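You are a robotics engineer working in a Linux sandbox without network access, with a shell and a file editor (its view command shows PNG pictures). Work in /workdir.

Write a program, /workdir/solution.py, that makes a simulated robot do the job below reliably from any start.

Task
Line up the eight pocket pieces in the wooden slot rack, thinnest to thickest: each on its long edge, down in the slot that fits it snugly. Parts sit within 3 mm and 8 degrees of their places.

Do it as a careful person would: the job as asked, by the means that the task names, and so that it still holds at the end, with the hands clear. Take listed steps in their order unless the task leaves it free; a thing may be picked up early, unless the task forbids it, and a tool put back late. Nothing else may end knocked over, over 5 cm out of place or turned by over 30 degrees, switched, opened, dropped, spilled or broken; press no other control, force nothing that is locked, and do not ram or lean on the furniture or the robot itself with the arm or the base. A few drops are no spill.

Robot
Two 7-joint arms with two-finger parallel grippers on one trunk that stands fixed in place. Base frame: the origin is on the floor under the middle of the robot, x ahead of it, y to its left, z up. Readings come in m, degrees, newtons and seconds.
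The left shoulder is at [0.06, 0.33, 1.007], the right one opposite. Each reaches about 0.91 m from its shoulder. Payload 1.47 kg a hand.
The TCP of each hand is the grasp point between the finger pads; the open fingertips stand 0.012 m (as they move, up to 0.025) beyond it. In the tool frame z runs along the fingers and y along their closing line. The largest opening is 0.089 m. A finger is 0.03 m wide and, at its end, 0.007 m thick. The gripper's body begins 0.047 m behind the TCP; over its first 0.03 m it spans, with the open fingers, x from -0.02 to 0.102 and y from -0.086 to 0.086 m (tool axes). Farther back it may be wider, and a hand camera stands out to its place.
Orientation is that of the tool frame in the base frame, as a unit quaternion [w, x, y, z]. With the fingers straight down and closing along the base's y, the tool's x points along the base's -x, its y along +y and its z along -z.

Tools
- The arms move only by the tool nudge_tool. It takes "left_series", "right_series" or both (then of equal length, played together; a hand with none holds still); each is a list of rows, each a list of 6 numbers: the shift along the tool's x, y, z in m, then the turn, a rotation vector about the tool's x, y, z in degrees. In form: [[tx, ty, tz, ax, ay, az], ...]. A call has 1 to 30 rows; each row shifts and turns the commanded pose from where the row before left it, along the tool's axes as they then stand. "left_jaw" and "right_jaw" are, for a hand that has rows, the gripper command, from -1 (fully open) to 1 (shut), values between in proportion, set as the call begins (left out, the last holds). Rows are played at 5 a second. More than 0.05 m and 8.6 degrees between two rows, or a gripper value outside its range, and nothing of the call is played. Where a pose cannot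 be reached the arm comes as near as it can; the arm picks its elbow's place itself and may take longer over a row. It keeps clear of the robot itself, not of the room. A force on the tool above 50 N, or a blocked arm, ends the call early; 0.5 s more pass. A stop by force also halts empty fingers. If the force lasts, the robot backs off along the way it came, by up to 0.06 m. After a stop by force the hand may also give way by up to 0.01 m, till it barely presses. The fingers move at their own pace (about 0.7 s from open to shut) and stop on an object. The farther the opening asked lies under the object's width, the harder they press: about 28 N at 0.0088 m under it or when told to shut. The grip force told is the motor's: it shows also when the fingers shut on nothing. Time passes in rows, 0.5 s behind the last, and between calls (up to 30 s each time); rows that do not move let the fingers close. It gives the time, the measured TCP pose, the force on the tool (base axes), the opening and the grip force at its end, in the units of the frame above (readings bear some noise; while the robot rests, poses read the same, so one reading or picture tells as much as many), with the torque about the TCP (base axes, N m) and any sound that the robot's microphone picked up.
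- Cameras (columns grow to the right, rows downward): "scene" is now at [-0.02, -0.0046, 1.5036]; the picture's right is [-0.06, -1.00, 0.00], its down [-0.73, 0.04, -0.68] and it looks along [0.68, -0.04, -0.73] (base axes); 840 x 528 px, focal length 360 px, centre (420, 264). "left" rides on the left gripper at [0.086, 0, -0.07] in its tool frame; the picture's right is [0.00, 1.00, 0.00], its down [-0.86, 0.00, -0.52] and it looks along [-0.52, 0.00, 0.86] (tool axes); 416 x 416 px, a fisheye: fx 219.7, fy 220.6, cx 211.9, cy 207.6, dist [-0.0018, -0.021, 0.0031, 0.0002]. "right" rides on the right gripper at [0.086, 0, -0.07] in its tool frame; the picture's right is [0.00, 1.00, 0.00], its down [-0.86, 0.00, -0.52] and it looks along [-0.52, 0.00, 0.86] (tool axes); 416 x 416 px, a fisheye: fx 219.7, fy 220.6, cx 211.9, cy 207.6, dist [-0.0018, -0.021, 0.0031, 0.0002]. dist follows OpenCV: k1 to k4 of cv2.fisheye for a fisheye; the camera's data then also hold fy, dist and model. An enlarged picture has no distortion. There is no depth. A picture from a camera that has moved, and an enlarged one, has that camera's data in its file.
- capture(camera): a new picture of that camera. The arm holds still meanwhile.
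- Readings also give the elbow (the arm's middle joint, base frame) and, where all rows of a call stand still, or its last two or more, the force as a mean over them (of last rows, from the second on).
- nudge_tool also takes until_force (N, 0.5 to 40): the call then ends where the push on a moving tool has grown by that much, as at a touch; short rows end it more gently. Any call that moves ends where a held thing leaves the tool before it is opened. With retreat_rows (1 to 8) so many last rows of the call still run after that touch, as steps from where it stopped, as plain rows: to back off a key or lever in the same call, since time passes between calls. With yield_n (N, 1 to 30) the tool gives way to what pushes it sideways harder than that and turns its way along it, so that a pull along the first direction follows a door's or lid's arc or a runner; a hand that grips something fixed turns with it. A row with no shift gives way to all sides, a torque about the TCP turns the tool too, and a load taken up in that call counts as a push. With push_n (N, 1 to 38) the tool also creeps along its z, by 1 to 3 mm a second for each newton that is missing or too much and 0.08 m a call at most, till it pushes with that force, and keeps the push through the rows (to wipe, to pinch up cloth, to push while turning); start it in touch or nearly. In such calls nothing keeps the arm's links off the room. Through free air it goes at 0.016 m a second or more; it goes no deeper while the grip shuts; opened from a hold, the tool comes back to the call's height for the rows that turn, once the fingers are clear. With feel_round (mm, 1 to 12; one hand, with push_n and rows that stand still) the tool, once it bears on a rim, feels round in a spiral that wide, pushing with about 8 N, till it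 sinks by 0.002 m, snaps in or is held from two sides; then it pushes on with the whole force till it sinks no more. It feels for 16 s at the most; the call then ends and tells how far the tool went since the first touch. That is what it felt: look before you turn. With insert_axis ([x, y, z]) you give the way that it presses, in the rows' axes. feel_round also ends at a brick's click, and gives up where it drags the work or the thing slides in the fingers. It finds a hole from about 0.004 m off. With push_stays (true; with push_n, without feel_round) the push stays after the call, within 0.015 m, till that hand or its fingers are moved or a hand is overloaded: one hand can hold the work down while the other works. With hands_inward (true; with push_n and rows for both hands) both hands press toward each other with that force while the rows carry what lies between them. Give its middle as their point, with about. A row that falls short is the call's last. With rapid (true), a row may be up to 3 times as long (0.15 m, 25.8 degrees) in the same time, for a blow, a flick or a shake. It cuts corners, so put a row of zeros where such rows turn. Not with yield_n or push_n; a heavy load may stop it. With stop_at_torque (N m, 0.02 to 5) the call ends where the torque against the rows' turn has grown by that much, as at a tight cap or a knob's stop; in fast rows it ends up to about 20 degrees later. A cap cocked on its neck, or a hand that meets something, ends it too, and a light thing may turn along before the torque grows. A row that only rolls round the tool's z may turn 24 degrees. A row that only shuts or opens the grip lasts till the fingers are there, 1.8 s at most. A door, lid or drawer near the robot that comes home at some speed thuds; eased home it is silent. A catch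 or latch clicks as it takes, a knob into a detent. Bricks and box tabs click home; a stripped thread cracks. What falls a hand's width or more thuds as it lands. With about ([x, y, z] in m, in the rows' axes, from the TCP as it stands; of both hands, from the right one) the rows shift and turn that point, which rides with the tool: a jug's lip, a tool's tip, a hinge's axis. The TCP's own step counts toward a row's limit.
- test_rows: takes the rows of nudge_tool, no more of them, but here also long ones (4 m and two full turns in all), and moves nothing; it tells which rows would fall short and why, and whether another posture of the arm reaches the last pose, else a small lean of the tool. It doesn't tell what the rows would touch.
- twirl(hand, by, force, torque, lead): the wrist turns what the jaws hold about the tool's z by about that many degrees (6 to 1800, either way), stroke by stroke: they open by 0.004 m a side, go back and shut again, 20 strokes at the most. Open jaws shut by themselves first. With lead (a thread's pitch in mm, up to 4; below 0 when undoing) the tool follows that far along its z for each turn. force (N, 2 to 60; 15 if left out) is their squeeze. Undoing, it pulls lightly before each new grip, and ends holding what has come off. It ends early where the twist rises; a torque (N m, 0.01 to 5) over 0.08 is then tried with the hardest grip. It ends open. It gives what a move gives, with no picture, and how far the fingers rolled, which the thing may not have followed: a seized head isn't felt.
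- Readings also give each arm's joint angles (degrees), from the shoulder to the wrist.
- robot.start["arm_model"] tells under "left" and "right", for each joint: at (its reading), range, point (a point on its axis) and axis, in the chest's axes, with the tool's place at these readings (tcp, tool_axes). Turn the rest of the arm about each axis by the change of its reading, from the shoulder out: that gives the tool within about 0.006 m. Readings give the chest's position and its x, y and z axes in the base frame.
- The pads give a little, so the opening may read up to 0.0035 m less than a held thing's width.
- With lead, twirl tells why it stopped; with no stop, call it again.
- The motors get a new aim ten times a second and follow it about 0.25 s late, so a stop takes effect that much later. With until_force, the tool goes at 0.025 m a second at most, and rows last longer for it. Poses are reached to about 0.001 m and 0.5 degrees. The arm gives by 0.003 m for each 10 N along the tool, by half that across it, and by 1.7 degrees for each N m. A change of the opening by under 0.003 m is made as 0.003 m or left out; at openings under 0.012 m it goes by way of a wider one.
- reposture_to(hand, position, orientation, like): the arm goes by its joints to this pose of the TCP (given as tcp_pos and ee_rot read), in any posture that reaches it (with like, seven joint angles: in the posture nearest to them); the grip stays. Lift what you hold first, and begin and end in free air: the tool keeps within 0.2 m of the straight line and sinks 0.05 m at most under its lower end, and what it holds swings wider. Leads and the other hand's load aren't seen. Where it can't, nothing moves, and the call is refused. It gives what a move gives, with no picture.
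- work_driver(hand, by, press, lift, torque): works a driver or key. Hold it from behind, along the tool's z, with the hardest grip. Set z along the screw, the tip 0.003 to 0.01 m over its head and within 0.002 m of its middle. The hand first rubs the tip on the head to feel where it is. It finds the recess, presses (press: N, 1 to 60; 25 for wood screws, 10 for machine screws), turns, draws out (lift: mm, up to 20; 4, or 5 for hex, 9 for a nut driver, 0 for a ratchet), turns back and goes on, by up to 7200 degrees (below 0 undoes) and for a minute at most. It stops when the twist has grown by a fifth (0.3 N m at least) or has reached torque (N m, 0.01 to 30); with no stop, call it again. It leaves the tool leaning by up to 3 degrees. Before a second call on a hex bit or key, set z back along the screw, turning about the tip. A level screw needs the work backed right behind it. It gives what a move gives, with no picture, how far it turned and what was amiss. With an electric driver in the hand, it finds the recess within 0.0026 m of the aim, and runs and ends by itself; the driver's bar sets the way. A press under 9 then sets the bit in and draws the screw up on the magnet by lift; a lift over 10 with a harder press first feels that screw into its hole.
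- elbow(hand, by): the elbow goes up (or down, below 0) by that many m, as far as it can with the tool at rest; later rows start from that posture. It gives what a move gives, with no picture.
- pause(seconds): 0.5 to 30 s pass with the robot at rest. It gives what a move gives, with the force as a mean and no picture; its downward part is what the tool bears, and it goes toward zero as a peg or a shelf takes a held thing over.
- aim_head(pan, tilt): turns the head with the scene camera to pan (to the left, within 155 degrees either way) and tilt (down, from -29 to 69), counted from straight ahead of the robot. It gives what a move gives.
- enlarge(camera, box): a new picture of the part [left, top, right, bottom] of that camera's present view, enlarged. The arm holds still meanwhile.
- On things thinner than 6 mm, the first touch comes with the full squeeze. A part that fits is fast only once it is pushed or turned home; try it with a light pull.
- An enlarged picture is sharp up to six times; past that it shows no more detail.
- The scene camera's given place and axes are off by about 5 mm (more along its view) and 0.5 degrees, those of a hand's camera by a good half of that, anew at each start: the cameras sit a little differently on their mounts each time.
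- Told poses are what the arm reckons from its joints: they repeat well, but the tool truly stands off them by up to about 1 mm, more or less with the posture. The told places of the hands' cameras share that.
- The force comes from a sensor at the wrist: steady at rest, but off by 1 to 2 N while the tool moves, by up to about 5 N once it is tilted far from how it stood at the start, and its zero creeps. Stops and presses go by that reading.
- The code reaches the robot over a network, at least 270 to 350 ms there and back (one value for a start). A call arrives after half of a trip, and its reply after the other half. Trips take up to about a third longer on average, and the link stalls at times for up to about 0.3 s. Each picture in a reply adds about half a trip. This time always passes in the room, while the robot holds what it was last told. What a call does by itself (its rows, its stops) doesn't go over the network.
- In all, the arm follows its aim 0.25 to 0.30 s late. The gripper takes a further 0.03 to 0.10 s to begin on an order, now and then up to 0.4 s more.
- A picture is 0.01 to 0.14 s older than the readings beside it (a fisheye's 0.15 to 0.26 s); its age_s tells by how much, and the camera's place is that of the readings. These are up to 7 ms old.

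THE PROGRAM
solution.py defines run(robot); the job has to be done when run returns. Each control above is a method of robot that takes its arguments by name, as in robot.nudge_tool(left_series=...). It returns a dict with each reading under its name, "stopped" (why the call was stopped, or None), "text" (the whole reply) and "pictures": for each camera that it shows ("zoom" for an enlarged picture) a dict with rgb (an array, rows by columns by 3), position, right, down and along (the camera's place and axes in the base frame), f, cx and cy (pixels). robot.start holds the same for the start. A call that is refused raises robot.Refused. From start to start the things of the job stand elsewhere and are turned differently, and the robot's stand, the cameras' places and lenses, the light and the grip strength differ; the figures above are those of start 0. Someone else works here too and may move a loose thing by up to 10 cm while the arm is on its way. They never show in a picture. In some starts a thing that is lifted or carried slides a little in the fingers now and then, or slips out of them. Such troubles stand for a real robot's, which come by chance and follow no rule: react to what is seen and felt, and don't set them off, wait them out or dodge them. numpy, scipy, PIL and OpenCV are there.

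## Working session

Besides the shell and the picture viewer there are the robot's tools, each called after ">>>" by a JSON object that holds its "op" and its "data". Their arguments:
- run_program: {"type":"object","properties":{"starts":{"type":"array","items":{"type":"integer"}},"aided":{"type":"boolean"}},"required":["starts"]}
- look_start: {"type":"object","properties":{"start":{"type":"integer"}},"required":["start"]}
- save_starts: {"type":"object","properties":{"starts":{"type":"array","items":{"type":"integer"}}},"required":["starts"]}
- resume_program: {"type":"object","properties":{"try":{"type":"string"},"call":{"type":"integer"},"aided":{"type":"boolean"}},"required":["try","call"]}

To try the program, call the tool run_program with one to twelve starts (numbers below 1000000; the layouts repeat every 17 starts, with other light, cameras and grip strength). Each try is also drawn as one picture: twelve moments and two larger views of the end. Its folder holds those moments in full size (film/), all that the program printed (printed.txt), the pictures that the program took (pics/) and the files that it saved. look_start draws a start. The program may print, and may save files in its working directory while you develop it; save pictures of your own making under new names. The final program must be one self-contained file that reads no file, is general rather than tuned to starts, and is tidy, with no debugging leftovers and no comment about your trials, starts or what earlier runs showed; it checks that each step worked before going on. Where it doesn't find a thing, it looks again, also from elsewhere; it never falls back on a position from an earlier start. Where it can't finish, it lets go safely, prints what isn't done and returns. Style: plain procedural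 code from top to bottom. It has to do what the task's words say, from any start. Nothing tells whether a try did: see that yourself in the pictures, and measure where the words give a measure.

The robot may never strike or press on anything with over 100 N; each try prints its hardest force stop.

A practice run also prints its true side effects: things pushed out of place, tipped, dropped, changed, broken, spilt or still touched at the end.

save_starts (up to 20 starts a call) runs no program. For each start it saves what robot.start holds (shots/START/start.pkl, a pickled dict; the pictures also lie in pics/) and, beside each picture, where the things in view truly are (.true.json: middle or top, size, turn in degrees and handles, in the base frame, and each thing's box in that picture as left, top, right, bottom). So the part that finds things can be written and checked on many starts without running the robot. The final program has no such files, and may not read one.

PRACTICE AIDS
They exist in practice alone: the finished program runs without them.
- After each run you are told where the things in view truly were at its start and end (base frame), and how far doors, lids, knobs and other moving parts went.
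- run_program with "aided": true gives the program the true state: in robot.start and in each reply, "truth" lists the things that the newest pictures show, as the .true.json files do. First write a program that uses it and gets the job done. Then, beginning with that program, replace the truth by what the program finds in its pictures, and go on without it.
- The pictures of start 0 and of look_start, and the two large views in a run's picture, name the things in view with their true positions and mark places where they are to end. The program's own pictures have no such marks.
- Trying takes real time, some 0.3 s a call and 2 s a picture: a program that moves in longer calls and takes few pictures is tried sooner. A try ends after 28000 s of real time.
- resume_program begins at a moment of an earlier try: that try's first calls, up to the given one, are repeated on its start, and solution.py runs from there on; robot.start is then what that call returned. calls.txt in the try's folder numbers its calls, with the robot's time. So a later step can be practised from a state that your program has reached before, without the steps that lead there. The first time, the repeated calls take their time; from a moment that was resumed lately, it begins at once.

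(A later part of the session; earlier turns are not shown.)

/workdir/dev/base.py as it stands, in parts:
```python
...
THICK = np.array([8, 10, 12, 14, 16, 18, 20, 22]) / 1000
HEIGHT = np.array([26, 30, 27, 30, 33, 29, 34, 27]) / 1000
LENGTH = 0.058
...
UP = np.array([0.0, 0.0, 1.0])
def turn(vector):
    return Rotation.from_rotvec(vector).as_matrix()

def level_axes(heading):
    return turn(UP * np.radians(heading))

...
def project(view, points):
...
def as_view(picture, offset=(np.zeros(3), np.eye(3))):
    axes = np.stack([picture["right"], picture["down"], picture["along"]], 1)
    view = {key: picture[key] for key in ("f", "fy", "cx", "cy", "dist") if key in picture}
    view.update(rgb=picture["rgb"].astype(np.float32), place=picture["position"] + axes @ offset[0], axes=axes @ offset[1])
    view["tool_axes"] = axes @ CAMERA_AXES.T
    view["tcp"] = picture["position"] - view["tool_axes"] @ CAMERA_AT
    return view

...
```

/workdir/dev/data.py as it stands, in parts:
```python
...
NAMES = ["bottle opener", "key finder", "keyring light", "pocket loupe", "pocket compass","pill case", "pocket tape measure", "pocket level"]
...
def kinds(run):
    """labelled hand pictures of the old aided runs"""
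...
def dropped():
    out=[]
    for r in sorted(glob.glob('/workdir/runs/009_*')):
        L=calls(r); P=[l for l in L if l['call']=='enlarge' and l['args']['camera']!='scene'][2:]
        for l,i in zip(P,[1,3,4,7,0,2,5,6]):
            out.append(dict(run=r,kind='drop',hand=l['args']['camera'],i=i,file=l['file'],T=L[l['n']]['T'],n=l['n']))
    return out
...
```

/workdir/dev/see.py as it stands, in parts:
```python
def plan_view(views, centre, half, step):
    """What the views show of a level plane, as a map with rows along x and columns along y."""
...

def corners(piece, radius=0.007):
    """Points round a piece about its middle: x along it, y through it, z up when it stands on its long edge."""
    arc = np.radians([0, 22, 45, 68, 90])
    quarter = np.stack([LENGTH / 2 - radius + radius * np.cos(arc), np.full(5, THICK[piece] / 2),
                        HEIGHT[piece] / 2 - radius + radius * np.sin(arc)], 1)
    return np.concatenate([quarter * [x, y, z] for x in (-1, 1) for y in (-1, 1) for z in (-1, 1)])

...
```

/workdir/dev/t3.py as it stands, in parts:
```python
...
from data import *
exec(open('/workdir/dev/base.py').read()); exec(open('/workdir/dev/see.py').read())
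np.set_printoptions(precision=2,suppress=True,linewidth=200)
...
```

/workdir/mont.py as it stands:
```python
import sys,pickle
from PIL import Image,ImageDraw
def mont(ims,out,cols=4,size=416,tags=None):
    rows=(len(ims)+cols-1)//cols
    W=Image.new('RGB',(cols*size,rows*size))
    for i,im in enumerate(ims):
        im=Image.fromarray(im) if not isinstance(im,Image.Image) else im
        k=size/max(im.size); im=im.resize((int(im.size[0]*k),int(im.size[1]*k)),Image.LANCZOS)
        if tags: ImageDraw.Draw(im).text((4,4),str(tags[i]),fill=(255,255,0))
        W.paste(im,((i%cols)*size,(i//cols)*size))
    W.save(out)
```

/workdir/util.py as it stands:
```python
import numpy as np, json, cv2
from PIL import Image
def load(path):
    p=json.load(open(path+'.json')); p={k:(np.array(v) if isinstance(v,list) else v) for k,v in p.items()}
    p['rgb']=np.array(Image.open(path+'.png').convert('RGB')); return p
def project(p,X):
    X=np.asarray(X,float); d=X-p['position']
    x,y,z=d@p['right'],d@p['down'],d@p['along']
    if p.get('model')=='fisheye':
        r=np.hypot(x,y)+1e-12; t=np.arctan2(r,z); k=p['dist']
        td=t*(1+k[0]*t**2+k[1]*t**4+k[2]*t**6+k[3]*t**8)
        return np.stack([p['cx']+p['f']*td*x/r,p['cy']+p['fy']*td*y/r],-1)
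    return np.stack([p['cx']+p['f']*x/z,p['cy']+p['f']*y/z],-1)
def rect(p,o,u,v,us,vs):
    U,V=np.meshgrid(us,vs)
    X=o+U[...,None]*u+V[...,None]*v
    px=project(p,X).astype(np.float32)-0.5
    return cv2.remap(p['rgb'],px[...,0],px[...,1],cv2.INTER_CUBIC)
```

View /workdir/pics/m.png

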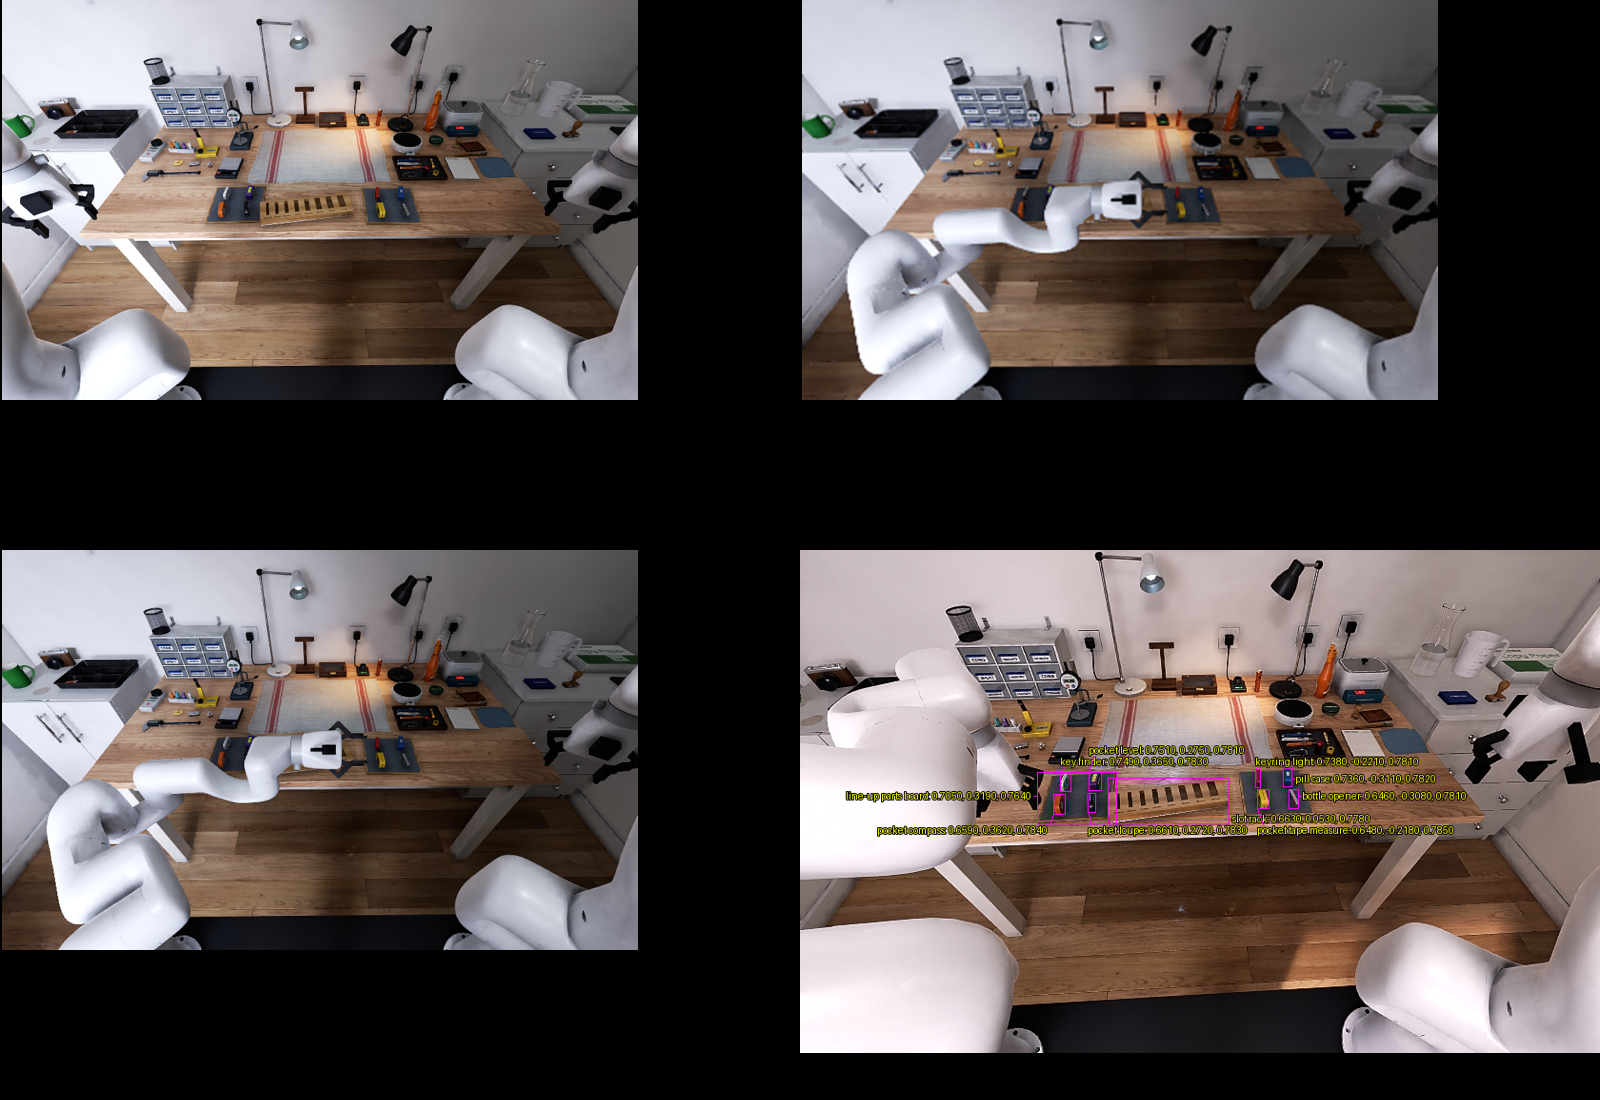

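```bash
cd /workdir && python3 - <<'E'
s=open('dev/see.py').read()
s=s[:s.index('def corners(')]
s+='''ROUNDING = np.array([7, 11, 8, 12, 10, 5, 12, 4]) / 1000
COLOURS = np.array([[150, 147, 145], [205, 206, 208], [150, 28, 30], [30, 30, 34], [210, 100, 35], [35, 72, 150],
                    [205, 175, 45], [85, 42, 150]])
GROUND_COLOURS = np.array([[180, 140, 110], [175, 135, 80], [72, 80, 92], [70, 48, 28]])

def corners(piece):
    """Points round a piece about its middle: x along it, y through it, z up when it stands on its long edge."""
    arc, radius = np.radians([0, 22, 45, 68, 90]), ROUNDING[piece]
    quarter = np.stack([LENGTH / 2 - radius + radius * np.cos(arc), np.full(5, THICK[piece] / 2 - 0.0002),
                        HEIGHT[piece] / 2 - radius + radius * np.sin(arc)], 1)
    return np.concatenate([quarter * [x, y, z] for x in (-1, 1) for y in (-1, 1) for z in (-1, 1)])

def tint(colours):
    red, green, blue = np.moveaxis(np.log(np.asarray(colours, np.float32) + 20), -1, 0)
    return np.stack([(red - green) / 0.12, (blue - green) / 0.12, (red + green + blue) / 3 / 0.35], -1)

def likeness(colours, piece):
    seen = tint(colours)
    own = np.linalg.norm(seen - tint(COLOURS[piece]), axis=-1)
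    rivals = [COLOURS[k] for k in range(8) if k != piece and k + piece != 1] + list(GROUND_COLOURS)
    other = np.min([np.linalg.norm(seen - tint(rival), axis=-1) for rival in rivals], 0)
    return 1 / (1 + np.exp(np.clip(2 * (own - other), -20, 20)))

def match_piece(view, piece, centre, half, step, floors):
    best = (-9, None)
    for floor in floors:
        level = floor + 0.012
        middle = view["place"] + (centre - view["place"]) * (level - view["place"][2]) / (centre[2] - view["place"][2])
        grid, colours, seen = plan_view([view], middle, [half + 0.04] * 2, step)
        like = np.where(seen, likeness(colours, piece), 0).astype(np.float32)
        logs = cv2.GaussianBlur(np.log(colours + 20), (0, 0), 0.7)
        dx, dy = (cv2.Sobel(logs, -1, *order, scale=1 / 8) for order in ((0, 1), (1, 0)))
        xx, yy, xy = (dx * dx).sum(2), (dy * dy).sum(2), (dx * dy).sum(2)
        edges = [cv2.GaussianBlur(part / (xx + yy + 0.012), (0, 0), 0.8) for part in (xx - yy, 2 * xy)]
        size = int(0.05 / step)
        for roll, tall in ((0, HEIGHT[piece]), (90, THICK[piece])):
            for heading in range(0, 180, 5):
                axes = level_axes(heading) @ turn([np.radians(roll), 0, 0])
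                at = view["place"] + (middle - view["place"]) * (floor + tall / 2 - view["place"][2]) / (level - view["place"][2])
                rays = at + corners(piece) @ axes.T - view["place"]
                shadow = (view["place"] + rays * (level - view["place"][2]) / rays[:, 2:] - middle)[:, :2]
                ring = cv2.convexHull(shadow.astype(np.float32))[:, 0]
                sides = np.roll(ring, -1, 0) - ring
                normals = sides[:, ::-1] * [1, -1] / (np.linalg.norm(sides, axis=1, keepdims=True) + 1e-9)
                offsets = np.stack(np.meshgrid(*[np.arange(-size, size + 1) * step] * 2, indexing="ij"), -1)
                depths = offsets @ normals.T - (ring * normals).sum(1)
                out, facing = depths.max(-1), normals[depths.argmax(-1)]
                inner, outer, rim = (out < 0) & (out > -0.005), (out > 0.001) & (out < 0.006), np.abs(out) < step
                score = cv2.filter2D(like, -1, inner / inner.sum() - outer / outer.sum())
                score += cv2.filter2D(edges[0], -1, rim * (facing[..., 0] ** 2 - facing[..., 1] ** 2) / rim.sum())
                score += cv2.filter2D(edges[1], -1, rim * 2 * facing[..., 0] * facing[..., 1] / rim.sum())
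                score[np.abs(grid - middle).max(-1) > half] = -9
                peak = np.unravel_index(score.argmax(), score.shape)
                if score[peak] > best[0]:
                    ray = grid[peak] - view["place"]
                    best = score[peak], (view["place"] + ray * (at[2] - view["place"][2]) / ray[2], axes)
    return best

def outline(view, points):
    """Evenly spread points on the outline that a convex thing shows, with its outward normals in the picture."""
    pixels = project(view, points)
    ring = cv2.convexHull(pixels.astype(np.float32), returnPoints=False)[:, 0]
    ring = np.r_[ring, ring[0]]
    sides = np.diff(pixels[ring], axis=0)
    run = np.r_[0, np.cumsum(np.linalg.norm(sides, axis=1))]
    stops = (np.arange(80) + 0.5) / 80 * run[-1]
    side = np.searchsorted(run, stops) - 1
    share = ((stops - run[side]) / np.diff(run)[side])[:, None]
    normals = sides[side, ::-1] * [1, -1] / np.diff(run)[side, None]
    return (1 - share) * points[ring[side]] + share * points[ring[side + 1]], normals
'''
open('dev/see.py','w').write(s)
E
cat > dev/t4.py <<'E'
import sys,time; sys.path[:0]=['/workdir/dev']
from data import *
exec(open('/workdir/dev/base.py').read()); exec(open('/workdir/dev/see.py').read())
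from PIL import Image
from mont import mont
np.set_printoptions(precision=1,suppress=True,linewidth=200)
def draw(v,i,pose,im=None,col=(0,255,0)):
    im=v['rgb'].astype(np.uint8).copy() if im is None else im
    px=project(v,pose[0]+corners(i)@pose[1].T)-0.5
    cv2.polylines(im,[(cv2.convexHull(px.astype(np.float32))*16).astype(np.int32)],True,col,1,cv2.LINE_AA,4); return im
if __name__=='__main__':
  ims=[];tags=[]; t0=time.time()
  for e in sorted(dropped(),key=lambda e:(e['run'],e['i'])):
    i=e['i']; t=e['T'][NAMES[i]]; v=as_view(load(e['file']),offsets(e['run'])[e['hand']]); c=np.array(t['centre'])
    s,pose=match_piece(v,i,c+[.01,-.01,0],0.04,0.001,(0.764,0.79))
    ims.append(draw(v,i,pose)); tags.append('%.2f %s t%d'%(s,(pose[0]-c)*1000,t['tilt']))
  print(time.time()-t0); mont(ims,'/workdir/pics/m.png',8,220,tags)
E
python3 dev/t4.py
```

```text
80.27824783325195
```

View /workdir/pics/m.png

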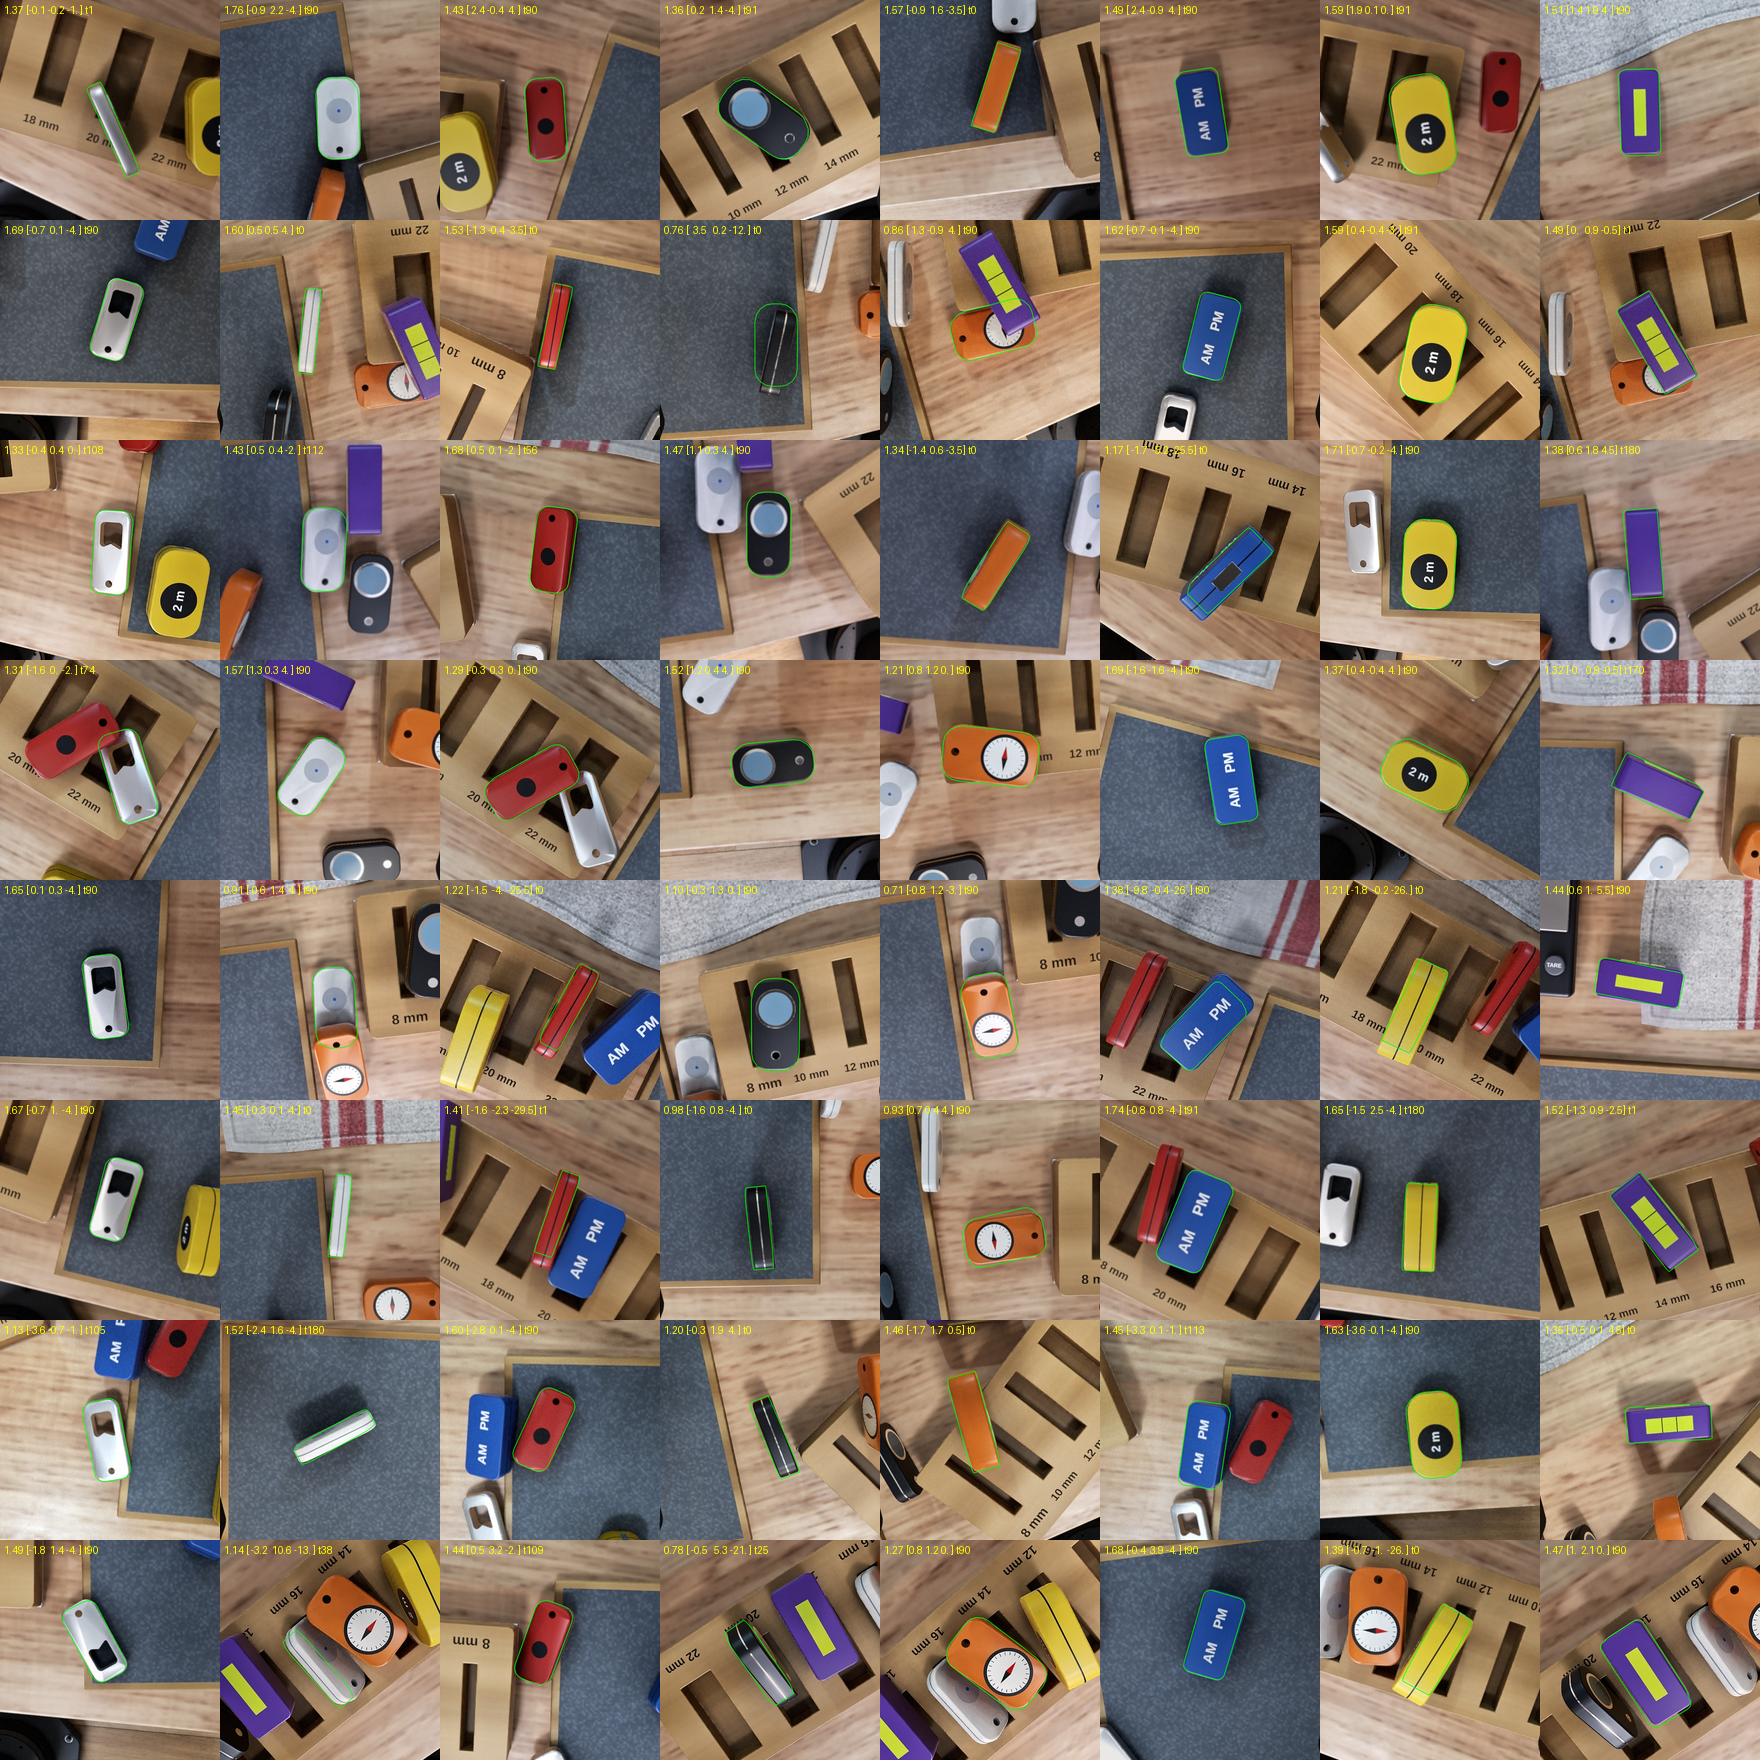

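```bash
cd /workdir && python3 - <<'E'
s=open('dev/see.py').read()
a=s.index('def match_piece('); b=s.index('def outline(')
s=s[:a]+'''def match_piece(view, piece, centre, half, step, floors):
    """The best match of the piece's outline near a point, for each floor it may rest on, standing and lying."""
    eye, matches = view["place"], []
    def at_height(points, height):
        return eye + (points - eye) * (height - eye[2]) / (points[..., 2:] - eye[2])
    middle = at_height(centre, floors[0] + 0.012)
    grid, colours, seen = plan_view([view], middle, [half + 0.04] * 2, step)
    logs = cv2.GaussianBlur(np.log(colours + 10), (0, 0), 0.6)
    dx, dy = (cv2.Sobel(logs, -1, *order, scale=1 / 8) for order in ((0, 1), (1, 0)))
    xx, yy, xy = (dx * dx).sum(2), (dy * dy).sum(2), (dx * dy).sum(2)
    maps = [likeness(colours, piece), (xx - yy) / (xx + yy + 0.02), 2 * xy / (xx + yy + 0.02)]
    maps = [(layer * seen).astype(np.float32) for layer in maps]
    offsets = np.stack(np.meshgrid(*[np.arange(-int(0.054 / step), int(0.054 / step) + 1) * step] * 2, indexing="ij"), -1)
    for floor in floors:
        for roll, tall in ((0, HEIGHT[piece]), (90, THICK[piece])):
            best = (-9, None)
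            for heading in range(0, 180, 6):
                axes = level_axes(heading) @ turn([np.radians(roll), 0, 0])
                shadow = at_height(at_height(middle, floor + tall / 2) + corners(piece) @ axes.T, middle[2]) - middle
                ring = cv2.convexHull(shadow[:, :2].astype(np.float32))[:, 0]
                sides = np.roll(ring, -1, 0) - ring
                normals = sides[:, ::-1] * [1, -1] / (np.linalg.norm(sides, axis=1, keepdims=True) + 1e-9)
                depths = offsets @ normals.T - (ring * normals).sum(1)
                out, facing = depths.max(-1), normals[depths.argmax(-1)]
                inner, outer, rim = (out < 0) & (out > -0.005), (out > 0.001) & (out < 0.006), np.abs(out) < step
                kernels = [inner / inner.sum() - outer / outer.sum(), rim * (2 * facing[..., 0] ** 2 - 1) / rim.sum(),
                           rim * 2 * facing.prod(-1) / rim.sum()]
                score = sum(cv2.filter2D(layer, -1, kernel) for layer, kernel in zip(maps, kernels))
                score[np.abs(grid - middle).max(-1) > half] = -9
                peak = np.unravel_index(score.argmax(), score.shape)
                if score[peak] > best[0]:
                    best = score[peak], (at_height(grid[peak], floor + tall / 2), axes)
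            matches.append(best)
    return sorted(matches, key=lambda match: -match[0])

'''+s[b:]+'''
def across_outline(view, points, steps):
    """Colours on lines across the outline of a thing, at these distances in mm outward."""
    rim, normals = outline(view, points)
    per_mm = view["f"] / np.linalg.norm(points.mean(0) - view["place"]) / 1000
    lines = steps[:, None, None] * normals[:, None, None] + np.linspace(-0.8, 0.8, 5)[:, None] * (normals[:, ::-1] * [1, -1])[:, None, None]
    pixels = (project(view, rim)[:, None, None] + per_mm * lines - 0.5).astype(np.float32).reshape(len(rim), -1, 2)
    colours = cv2.remap(view["rgb"], pixels[..., 0], pixels[..., 1], cv2.INTER_LINEAR, borderMode=cv2.BORDER_REPLICATE)
    return rim, normals / per_mm, colours.reshape(len(rim), -1, 5, 3).mean(2)

def fit_piece(views, piece, pose, stiff=0.15):
    """Fit the piece's outline to the edges in the views; gives its pose, the share that fits and its colour score."""
    def posed(x):
        return pose[0] + x[:3] / 1000, pose[1] @ turn(np.radians(x[3:]))
    x = np.zeros(6)
    weights = np.r_[0.01, 0.01, 0.05, np.where(np.abs(pose[1][2]) > 0.7, 0.01, stiff)]
    for reach in (5, 3, 2, 1.5):
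        centre, axes = posed(x)
        steps, edges = np.arange(-reach, reach + 0.05, 0.1), []
        for view in views:
            rim, normals, colours = across_outline(view, centre + corners(piece) @ axes.T, steps)
            slope = 10 * np.linalg.norm(gaussian_filter1d(np.log(colours + 10), 2.5, axis=1, order=1), axis=2)
            peak = (np.minimum(slope, 1 + slope / 10) * np.exp(-0.5 * (steps / reach) ** 2)).argmax(1)
            edges.append((view, (rim - centre) @ axes, normals, (project(view, rim) * normals).sum(1) + steps[peak], slope[np.arange(len(rim)), peak]))
        strength = np.concatenate([edge[4] for edge in edges])
        def misses(x):
            centre, axes = posed(x)
            return np.concatenate([(project(view, centre + rim @ axes.T) * normals).sum(1) - found for view, rim, normals, found, _ in edges])
        x = least_squares(lambda x: np.r_[misses(x) * np.minimum(strength / 0.5, 1), x * weights], x, loss="cauchy", f_scale=0.25 * reach).x
    good = np.minimum(strength / 0.5, 1) * (np.abs(misses(x)) < 0.7)
    ends = np.concatenate([np.abs(edge[1][:, 0]) > LENGTH / 2 - 0.006 for edge in edges])
    centre, axes = posed(x)
    like = likeness(across_outline(views[-1], centre + corners(piece) @ axes.T, np.array([-3, -1.5, 1.5, 3]))[2], piece).mean(0)
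    return (centre, axes), (good[ends].mean() + good[~ends].mean()) / 2, like @ [0.5, 0.5, -0.5, -0.5]
'''
open('dev/see.py','w').write(s)
E
cat > dev/t5.py <<'E'
from t4 import *
def tiltof(A): return np.degrees(np.arccos(abs(A[2,2])))
which=sys.argv[1]
E=sorted(dropped(),key=lambda e:(e['run'],e['i'])) if which=='drop' else [e for r in sorted(glob.glob('/workdir/runs/00[67]_*')) for e in kinds(r) if e['kind']=='pre' and '_start8' not in r]
ims=[];tags=[]; t0=time.time(); st=[]
for e in E:
    i=e['i']; t=e['T'][NAMES[i]]; v=as_view(load(e['file']),offsets(e['run'])[e['hand']]); c=np.array(t['centre'])
    ms=match_piece(v,i,c+[.01,-.01,0],0.035,0.0015,(0.764,0.79))
    fs=sorted([(*fit_piece([v],i,m[1]),m[0]) for m in ms],key=lambda f:-f[1]-0.3*f[2])
    pose,q,col,s=fs[0]; tt=min(t['tilt'],180-t['tilt']); d=(pose[0]-c)*1000
    rival=[f[1]+0.3*f[2] for f in fs if abs(tiltof(f[0][1])-tiltof(pose[1]))>30 or abs(f[0][0][2]-pose[0][2])>0.01]
    st.append([i,*d,tiltof(pose[1])-tt,q,col,s,q+0.3*col-(rival[0] if rival else 0)])
    if abs(d).max()>4.5 or abs(tiltof(pose[1])-tt)>10 or q<0.7 or col<0.3:
        ims.append(draw(v,i,pose)); tags.append('%s q%.2f c%.2f %s t%d/%d'%(e['run'][-2:],q,col,d,tiltof(pose[1]),t['tilt']))
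print(time.time()-t0,len(E),len(ims)); st=np.array(st); np.set_printoptions(precision=2)
for i in range(8): m=st[st[:,0]==i,1:]; print(i,'med',np.median(m,0),'sd',m.std(0)[:4],'min',m.min(0)[4:])
if ims: mont(ims[:24],'/workdir/pics/m_%s.png'%which,6,290,tags)
E
cd dev; python3 t5.py drop & python3 t5.py pre; wait
```

```text
43.50751996040344 64 24
0 med [-0.53  0.3  -2.07 -0.25  0.96  0.82  1.48  0.25] sd [ 1.32  1.07  2.65 10.09] min [0.81 0.62 1.18 0.04]
1 med [0.74 0.32 0.15 0.61 0.98 0.85 1.53 0.25] sd [ 4.04 10.27  7.42 17.43] min [0.72 0.33 0.91 0.01]
2 med [-0.71 -0.28 -4.98  1.13  0.97  0.86  1.47  0.37] sd [0.88 1.98 4.31 9.9 ] min [0.82 0.76 1.07 0.24]
3 med [ 0.62  0.38 -2.3  -0.1   0.99  0.52  1.02  0.38] sd [ 6.67  3.17 18.34 17.78] min [0.64 0.2  0.69 0.03]
4 med [ 1.04  0.88  0.87 -1.    0.89  0.65  1.28  0.22] sd [ 1.66  1.2   7.44 26.07] min [0.61 0.06 0.69 0.01]
5 med [-0.32 -0.17 -2.47 -0.08  1.    0.99  1.56  0.35] sd [1.82 1.26 3.66 4.  ] min [0.89 0.55 1.07 0.04]
6 med [ 0.13 -0.41 -0.96  0.43  0.99  0.93  1.5   0.3 ] sd [1.13 1.11 2.76 7.19] min [0.93 0.7  1.04 0.06]
7 med [-0.02  1.08 -2.58  1.69  0.96  0.85  1.45  0.34] sd [ 0.93  0.9   0.89 28.67] min [0.92 0.72 1.34 0.02]
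66.80153608322144 102 60
0 med [-0.32 -0.42  4.48 12.03  0.99  0.9   1.55  0.48] sd [ 5.36  1.3   9.74 12.26] min [0.95 0.68 1.33 0.27]
1 med [ 2.05 -0.12  6.88  8.05  1.    0.94  1.68  0.71] sd [1.46 1.   1.83 4.75] min [1.   0.88 1.18 0.54]
2 med [0.29 0.19 2.7  6.85 0.99 0.84 1.55 0.54] sd [1.01 0.5  2.73 9.22] min [0.95 0.54 0.98 0.08]
3 med [-1.24  0.15 -4.24  8.81  0.94  0.17  0.74  0.31] sd [10.99  5.46 10.67 21.51] min [0.51 0.01 0.57 0.08]
4 med [1.62 0.18 3.55 6.12 0.99 0.54 1.3  0.48] sd [1.08 1.07 1.   3.58] min [0.96 0.46 0.69 0.4 ]
5 med [-0.03  0.35  0.75 11.04  0.91  0.67  1.24  0.42] sd [0.65 0.81 1.44 6.58] min [0.77 0.41 0.81 0.25]
6 med [1.36 0.56 1.93 6.84 0.99 0.54 1.2  0.49] sd [0.67 0.74 1.52 3.72] min [0.93 0.38 1.03 0.4 ]
7 med [-0.17  0.37  1.89  6.83  0.92  0.65  1.49  0.33] sd [ 2.77  0.97  8.06 22.26] min [0.75 0.43 0.76 0.01]
```

View /workdir/pics/m_pre.png

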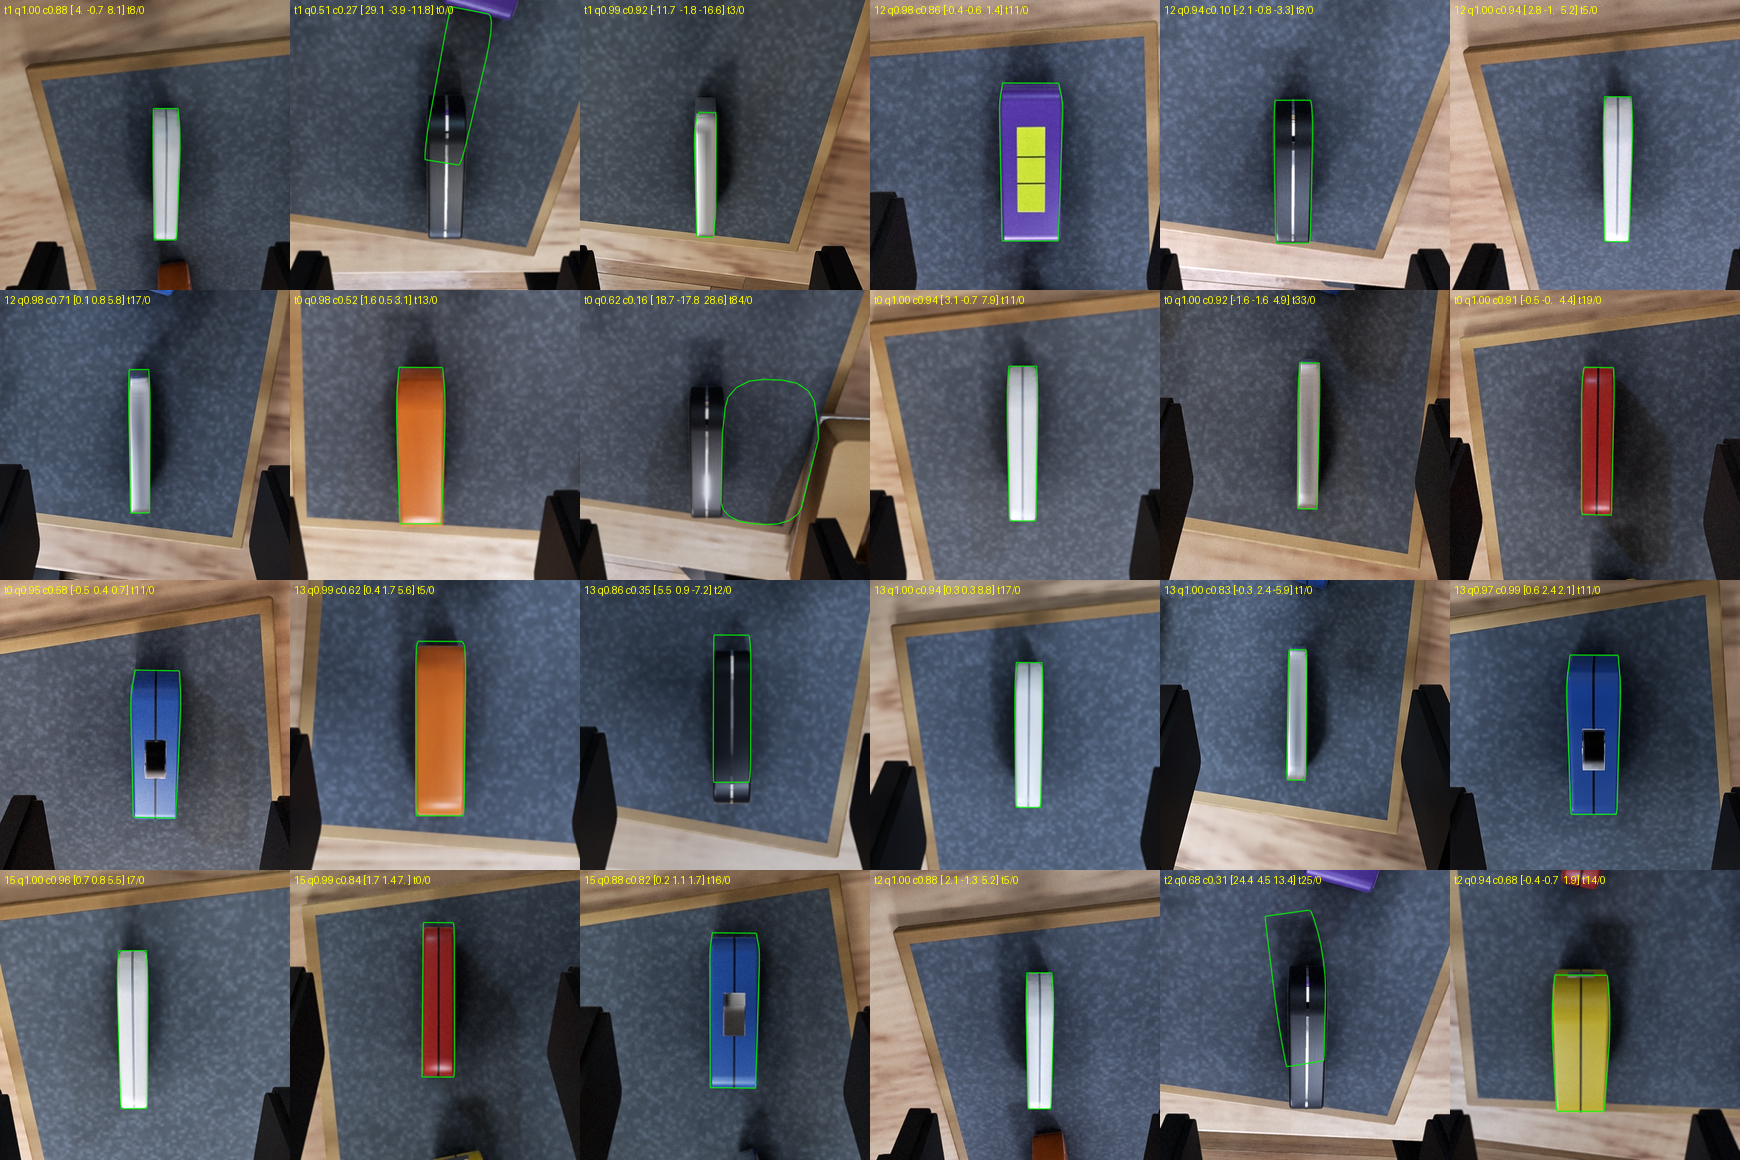

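```bash
cd /workdir && python3 - <<'E'
s=open('dev/see.py').read()
s=s.replace('''[72, 80, 92], [70, 48, 28]])''','''[72, 80, 92], [42, 46, 54], [70, 48, 28]])''')
s=s.replace('[30, 30, 34]','[22, 22, 25]')
s=s.replace('''    grid, colours, seen = plan_view([view], middle, [half + 0.04] * 2, step)
    logs = cv2.GaussianBlur(np.log(colours + 10), (0, 0), 0.6)
''','''    grid, colours, seen = plan_view([view], middle, [half + 0.04] * 2, step / 3)
    logs = cv2.GaussianBlur(np.log(colours + 10), (0, 0), 0.7)
''')
s=s.replace('''    maps = [likeness(colours, piece), (xx - yy) / (xx + yy + 0.02), 2 * xy / (xx + yy + 0.02)]
    maps = [(layer * seen).astype(np.float32) for layer in maps]
''','''    maps = [likeness(colours, piece), 2 * (xx - yy) / (xx + yy + EK), 4 * xy / (xx + yy + EK)]
    maps, grid = [cv2.blur((layer * seen).astype(np.float32), (3, 3))[1::3, 1::3] for layer in maps], grid[1::3, 1::3]
''')
a=s.index('def fit_piece(')
s=s[:a]+'''EK = 0.02
def adjust(misses, trust, x, stiffness, scale):
    """Least squares that outliers do not sway, with springs that draw the unknowns toward zero."""
    slopes = np.stack([(misses(x + 0.01 * unit) - misses(x)) / 0.01 for unit in np.eye(len(x))], 1)
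    for _ in range(8):
        errors = misses(x)
        weighted = slopes.T * trust / (1 + (errors / scale) ** 2)
        x = x - np.linalg.solve(weighted @ slopes + np.diag(stiffness ** 2), weighted @ errors + stiffness ** 2 * x)
    return x

def fit_piece(views, piece, pose):
    """Fit the piece's outline to the edges in the views; gives its pose, the share that fits and its colour score."""
    def posed(x):
        return pose[0] + x[:3] / 1000, turn(UP * np.radians(x[5])) @ pose[1] @ turn([np.radians(x[3]), 0, 0] + np.radians(x[4]) * np.cross(UP @ pose[1], [1, 0, 0]))
    x = np.zeros(6)
    for reach in (5, 3, 2, 1.5):
        centre, axes = posed(x)
        steps, edges = np.arange(-reach, reach + 0.05, 0.1), []
        for view in views:
            rim, normals, colours = across_outline(view, centre + corners(piece) @ axes.T, steps)
            slope = 10 * np.linalg.norm(gaussian_filter1d(np.log(colours + 10), 2.5, axis=1, order=1), axis=2)
            peak = (np.minimum(slope, 1 + slope / 10) * np.exp(-0.5 * (steps / reach) ** 2)).argmax(1)
            edges.append((view, (rim - centre) @ axes, normals, (project(view, rim) * normals).sum(1) + steps[peak], slope[np.arange(len(rim)), peak]))
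        trust = np.minimum(np.concatenate([edge[4] for edge in edges]) / 0.6, 1) ** 2
        def misses(x):
            centre, axes = posed(x)
            return np.concatenate([(project(view, centre + rim @ axes.T) * normals).sum(1) - found for view, rim, normals, found, _ in edges])
        x = adjust(misses, trust, x, np.array([0.02, 0.02, 0.5, 0.15, 0.7, 0.02]), 0.4 * reach)
    good = trust * (np.abs(misses(x)) < 0.8)
    ends = np.concatenate([np.abs(edge[1][:, 0]) > LENGTH / 2 - 0.006 for edge in edges])
    centre, axes = posed(x)
    like = likeness(across_outline(views[-1], centre + corners(piece) @ axes.T, np.array([-3, -1.5, 1.5, 3]))[2], piece).mean(0)
    return (centre, axes), (good[ends].mean() + good[~ends].mean()) / 2, like @ [0.5, 0.5, -0.5, -0.5]
'''
open('dev/see.py','w').write(s)
E
cd dev; sed -i 's/(0.764,0.79)/(0.767,0.79)/' t5.py; python3 t5.py drop & python3 t5.py pre; wait
```

```text
44.989620208740234 64 21
0 med [-0.44  0.07 -1.03  1.34  0.94  0.81  1.7   0.4 ] sd [1.51 0.95 7.54 7.89] min [0.68 0.62 1.31 0.02]
1 med [0.71 0.28 2.92 0.37 0.93 0.84 1.61 0.4 ] sd [ 0.88  0.97  1.92 17.6 ] min [0.7  0.37 1.05 0.03]
2 med [-0.55 -0.21 -1.33  0.1   0.96  0.86  1.64  0.32] sd [ 1.18  1.94  7.08 11.96] min [0.73 0.79 1.43 0.04]
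3 med [ 0.58  0.3  -0.68 -0.69  0.93  0.39  1.2   0.29] sd [0.91 0.73 2.6  7.18] min [0.85 0.13 0.91 0.04]
4 med [ 1.44  0.72  1.77 -1.04  0.89  0.65  1.45  0.24] sd [ 9.69  7.13 16.3  37.63] min [ 0.66 -0.04  0.68  0.04]
5 med [-0.19  0.4  -1.28 -0.93  0.96  0.91  1.73  0.3 ] sd [ 1.29  1.24 10.38 18.55] min [0.75 0.51 1.02 0.04]
6 med [ 0.42 -0.33 -0.63  0.19  0.95  0.89  1.81  0.38] sd [1.18 0.99 1.56 0.33] min [0.9  0.71 1.32 0.1 ]
7 med [ 0.41  1.03  1.15 -1.03  0.94  0.84  1.51  0.16] sd [ 0.95  0.64  2.74 29.  ] min [0.78 0.71 1.39 0.04]
70.03745532035828 102 12
0 med [ 0.01  0.09 -1.42  0.93  0.96  0.79  1.65  0.25] sd [0.76 0.96 0.66 0.9 ] min [0.89 0.67 1.44 0.17]
1 med [ 0.25 -0.02  1.12  0.29  1.    0.94  1.76  0.32] sd [0.83 0.85 0.5  0.77] min [1.   0.89 1.58 0.21]
2 med [ 0.26  0.22 -0.23  0.93  0.99  0.86  1.74  0.31] sd [0.46 0.43 0.81 0.83] min [0.95 0.55 1.48 0.23]
3 med [-1.02  0.03 -1.85  0.73  0.99  0.16  0.82  0.47] sd [0.55 0.8  0.61 0.24] min [0.92 0.07 0.66 0.28]
4 med [0.54 0.2  0.91 0.5  0.99 0.54 1.5  0.36] sd [0.86 0.97 0.57 0.62] min [0.96 0.46 1.32 0.14]
5 med [-0.13  0.29 -1.12  0.75  0.93  0.68  1.48  0.46] sd [0.69 0.75 0.78 0.35] min [0.83 0.41 1.19 0.27]
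6 med [0.6  0.51 0.16 0.41 0.97 0.54 1.34 0.46] sd [0.45 0.75 0.64 0.2 ] min [0.87 0.37 1.23 0.13]
7 med [-0.01  0.51  0.08  0.71  0.93  0.65  1.58  0.39] sd [0.67 1.07 0.66 0.35] min [0.87 0.42 1.23 0.31]
```

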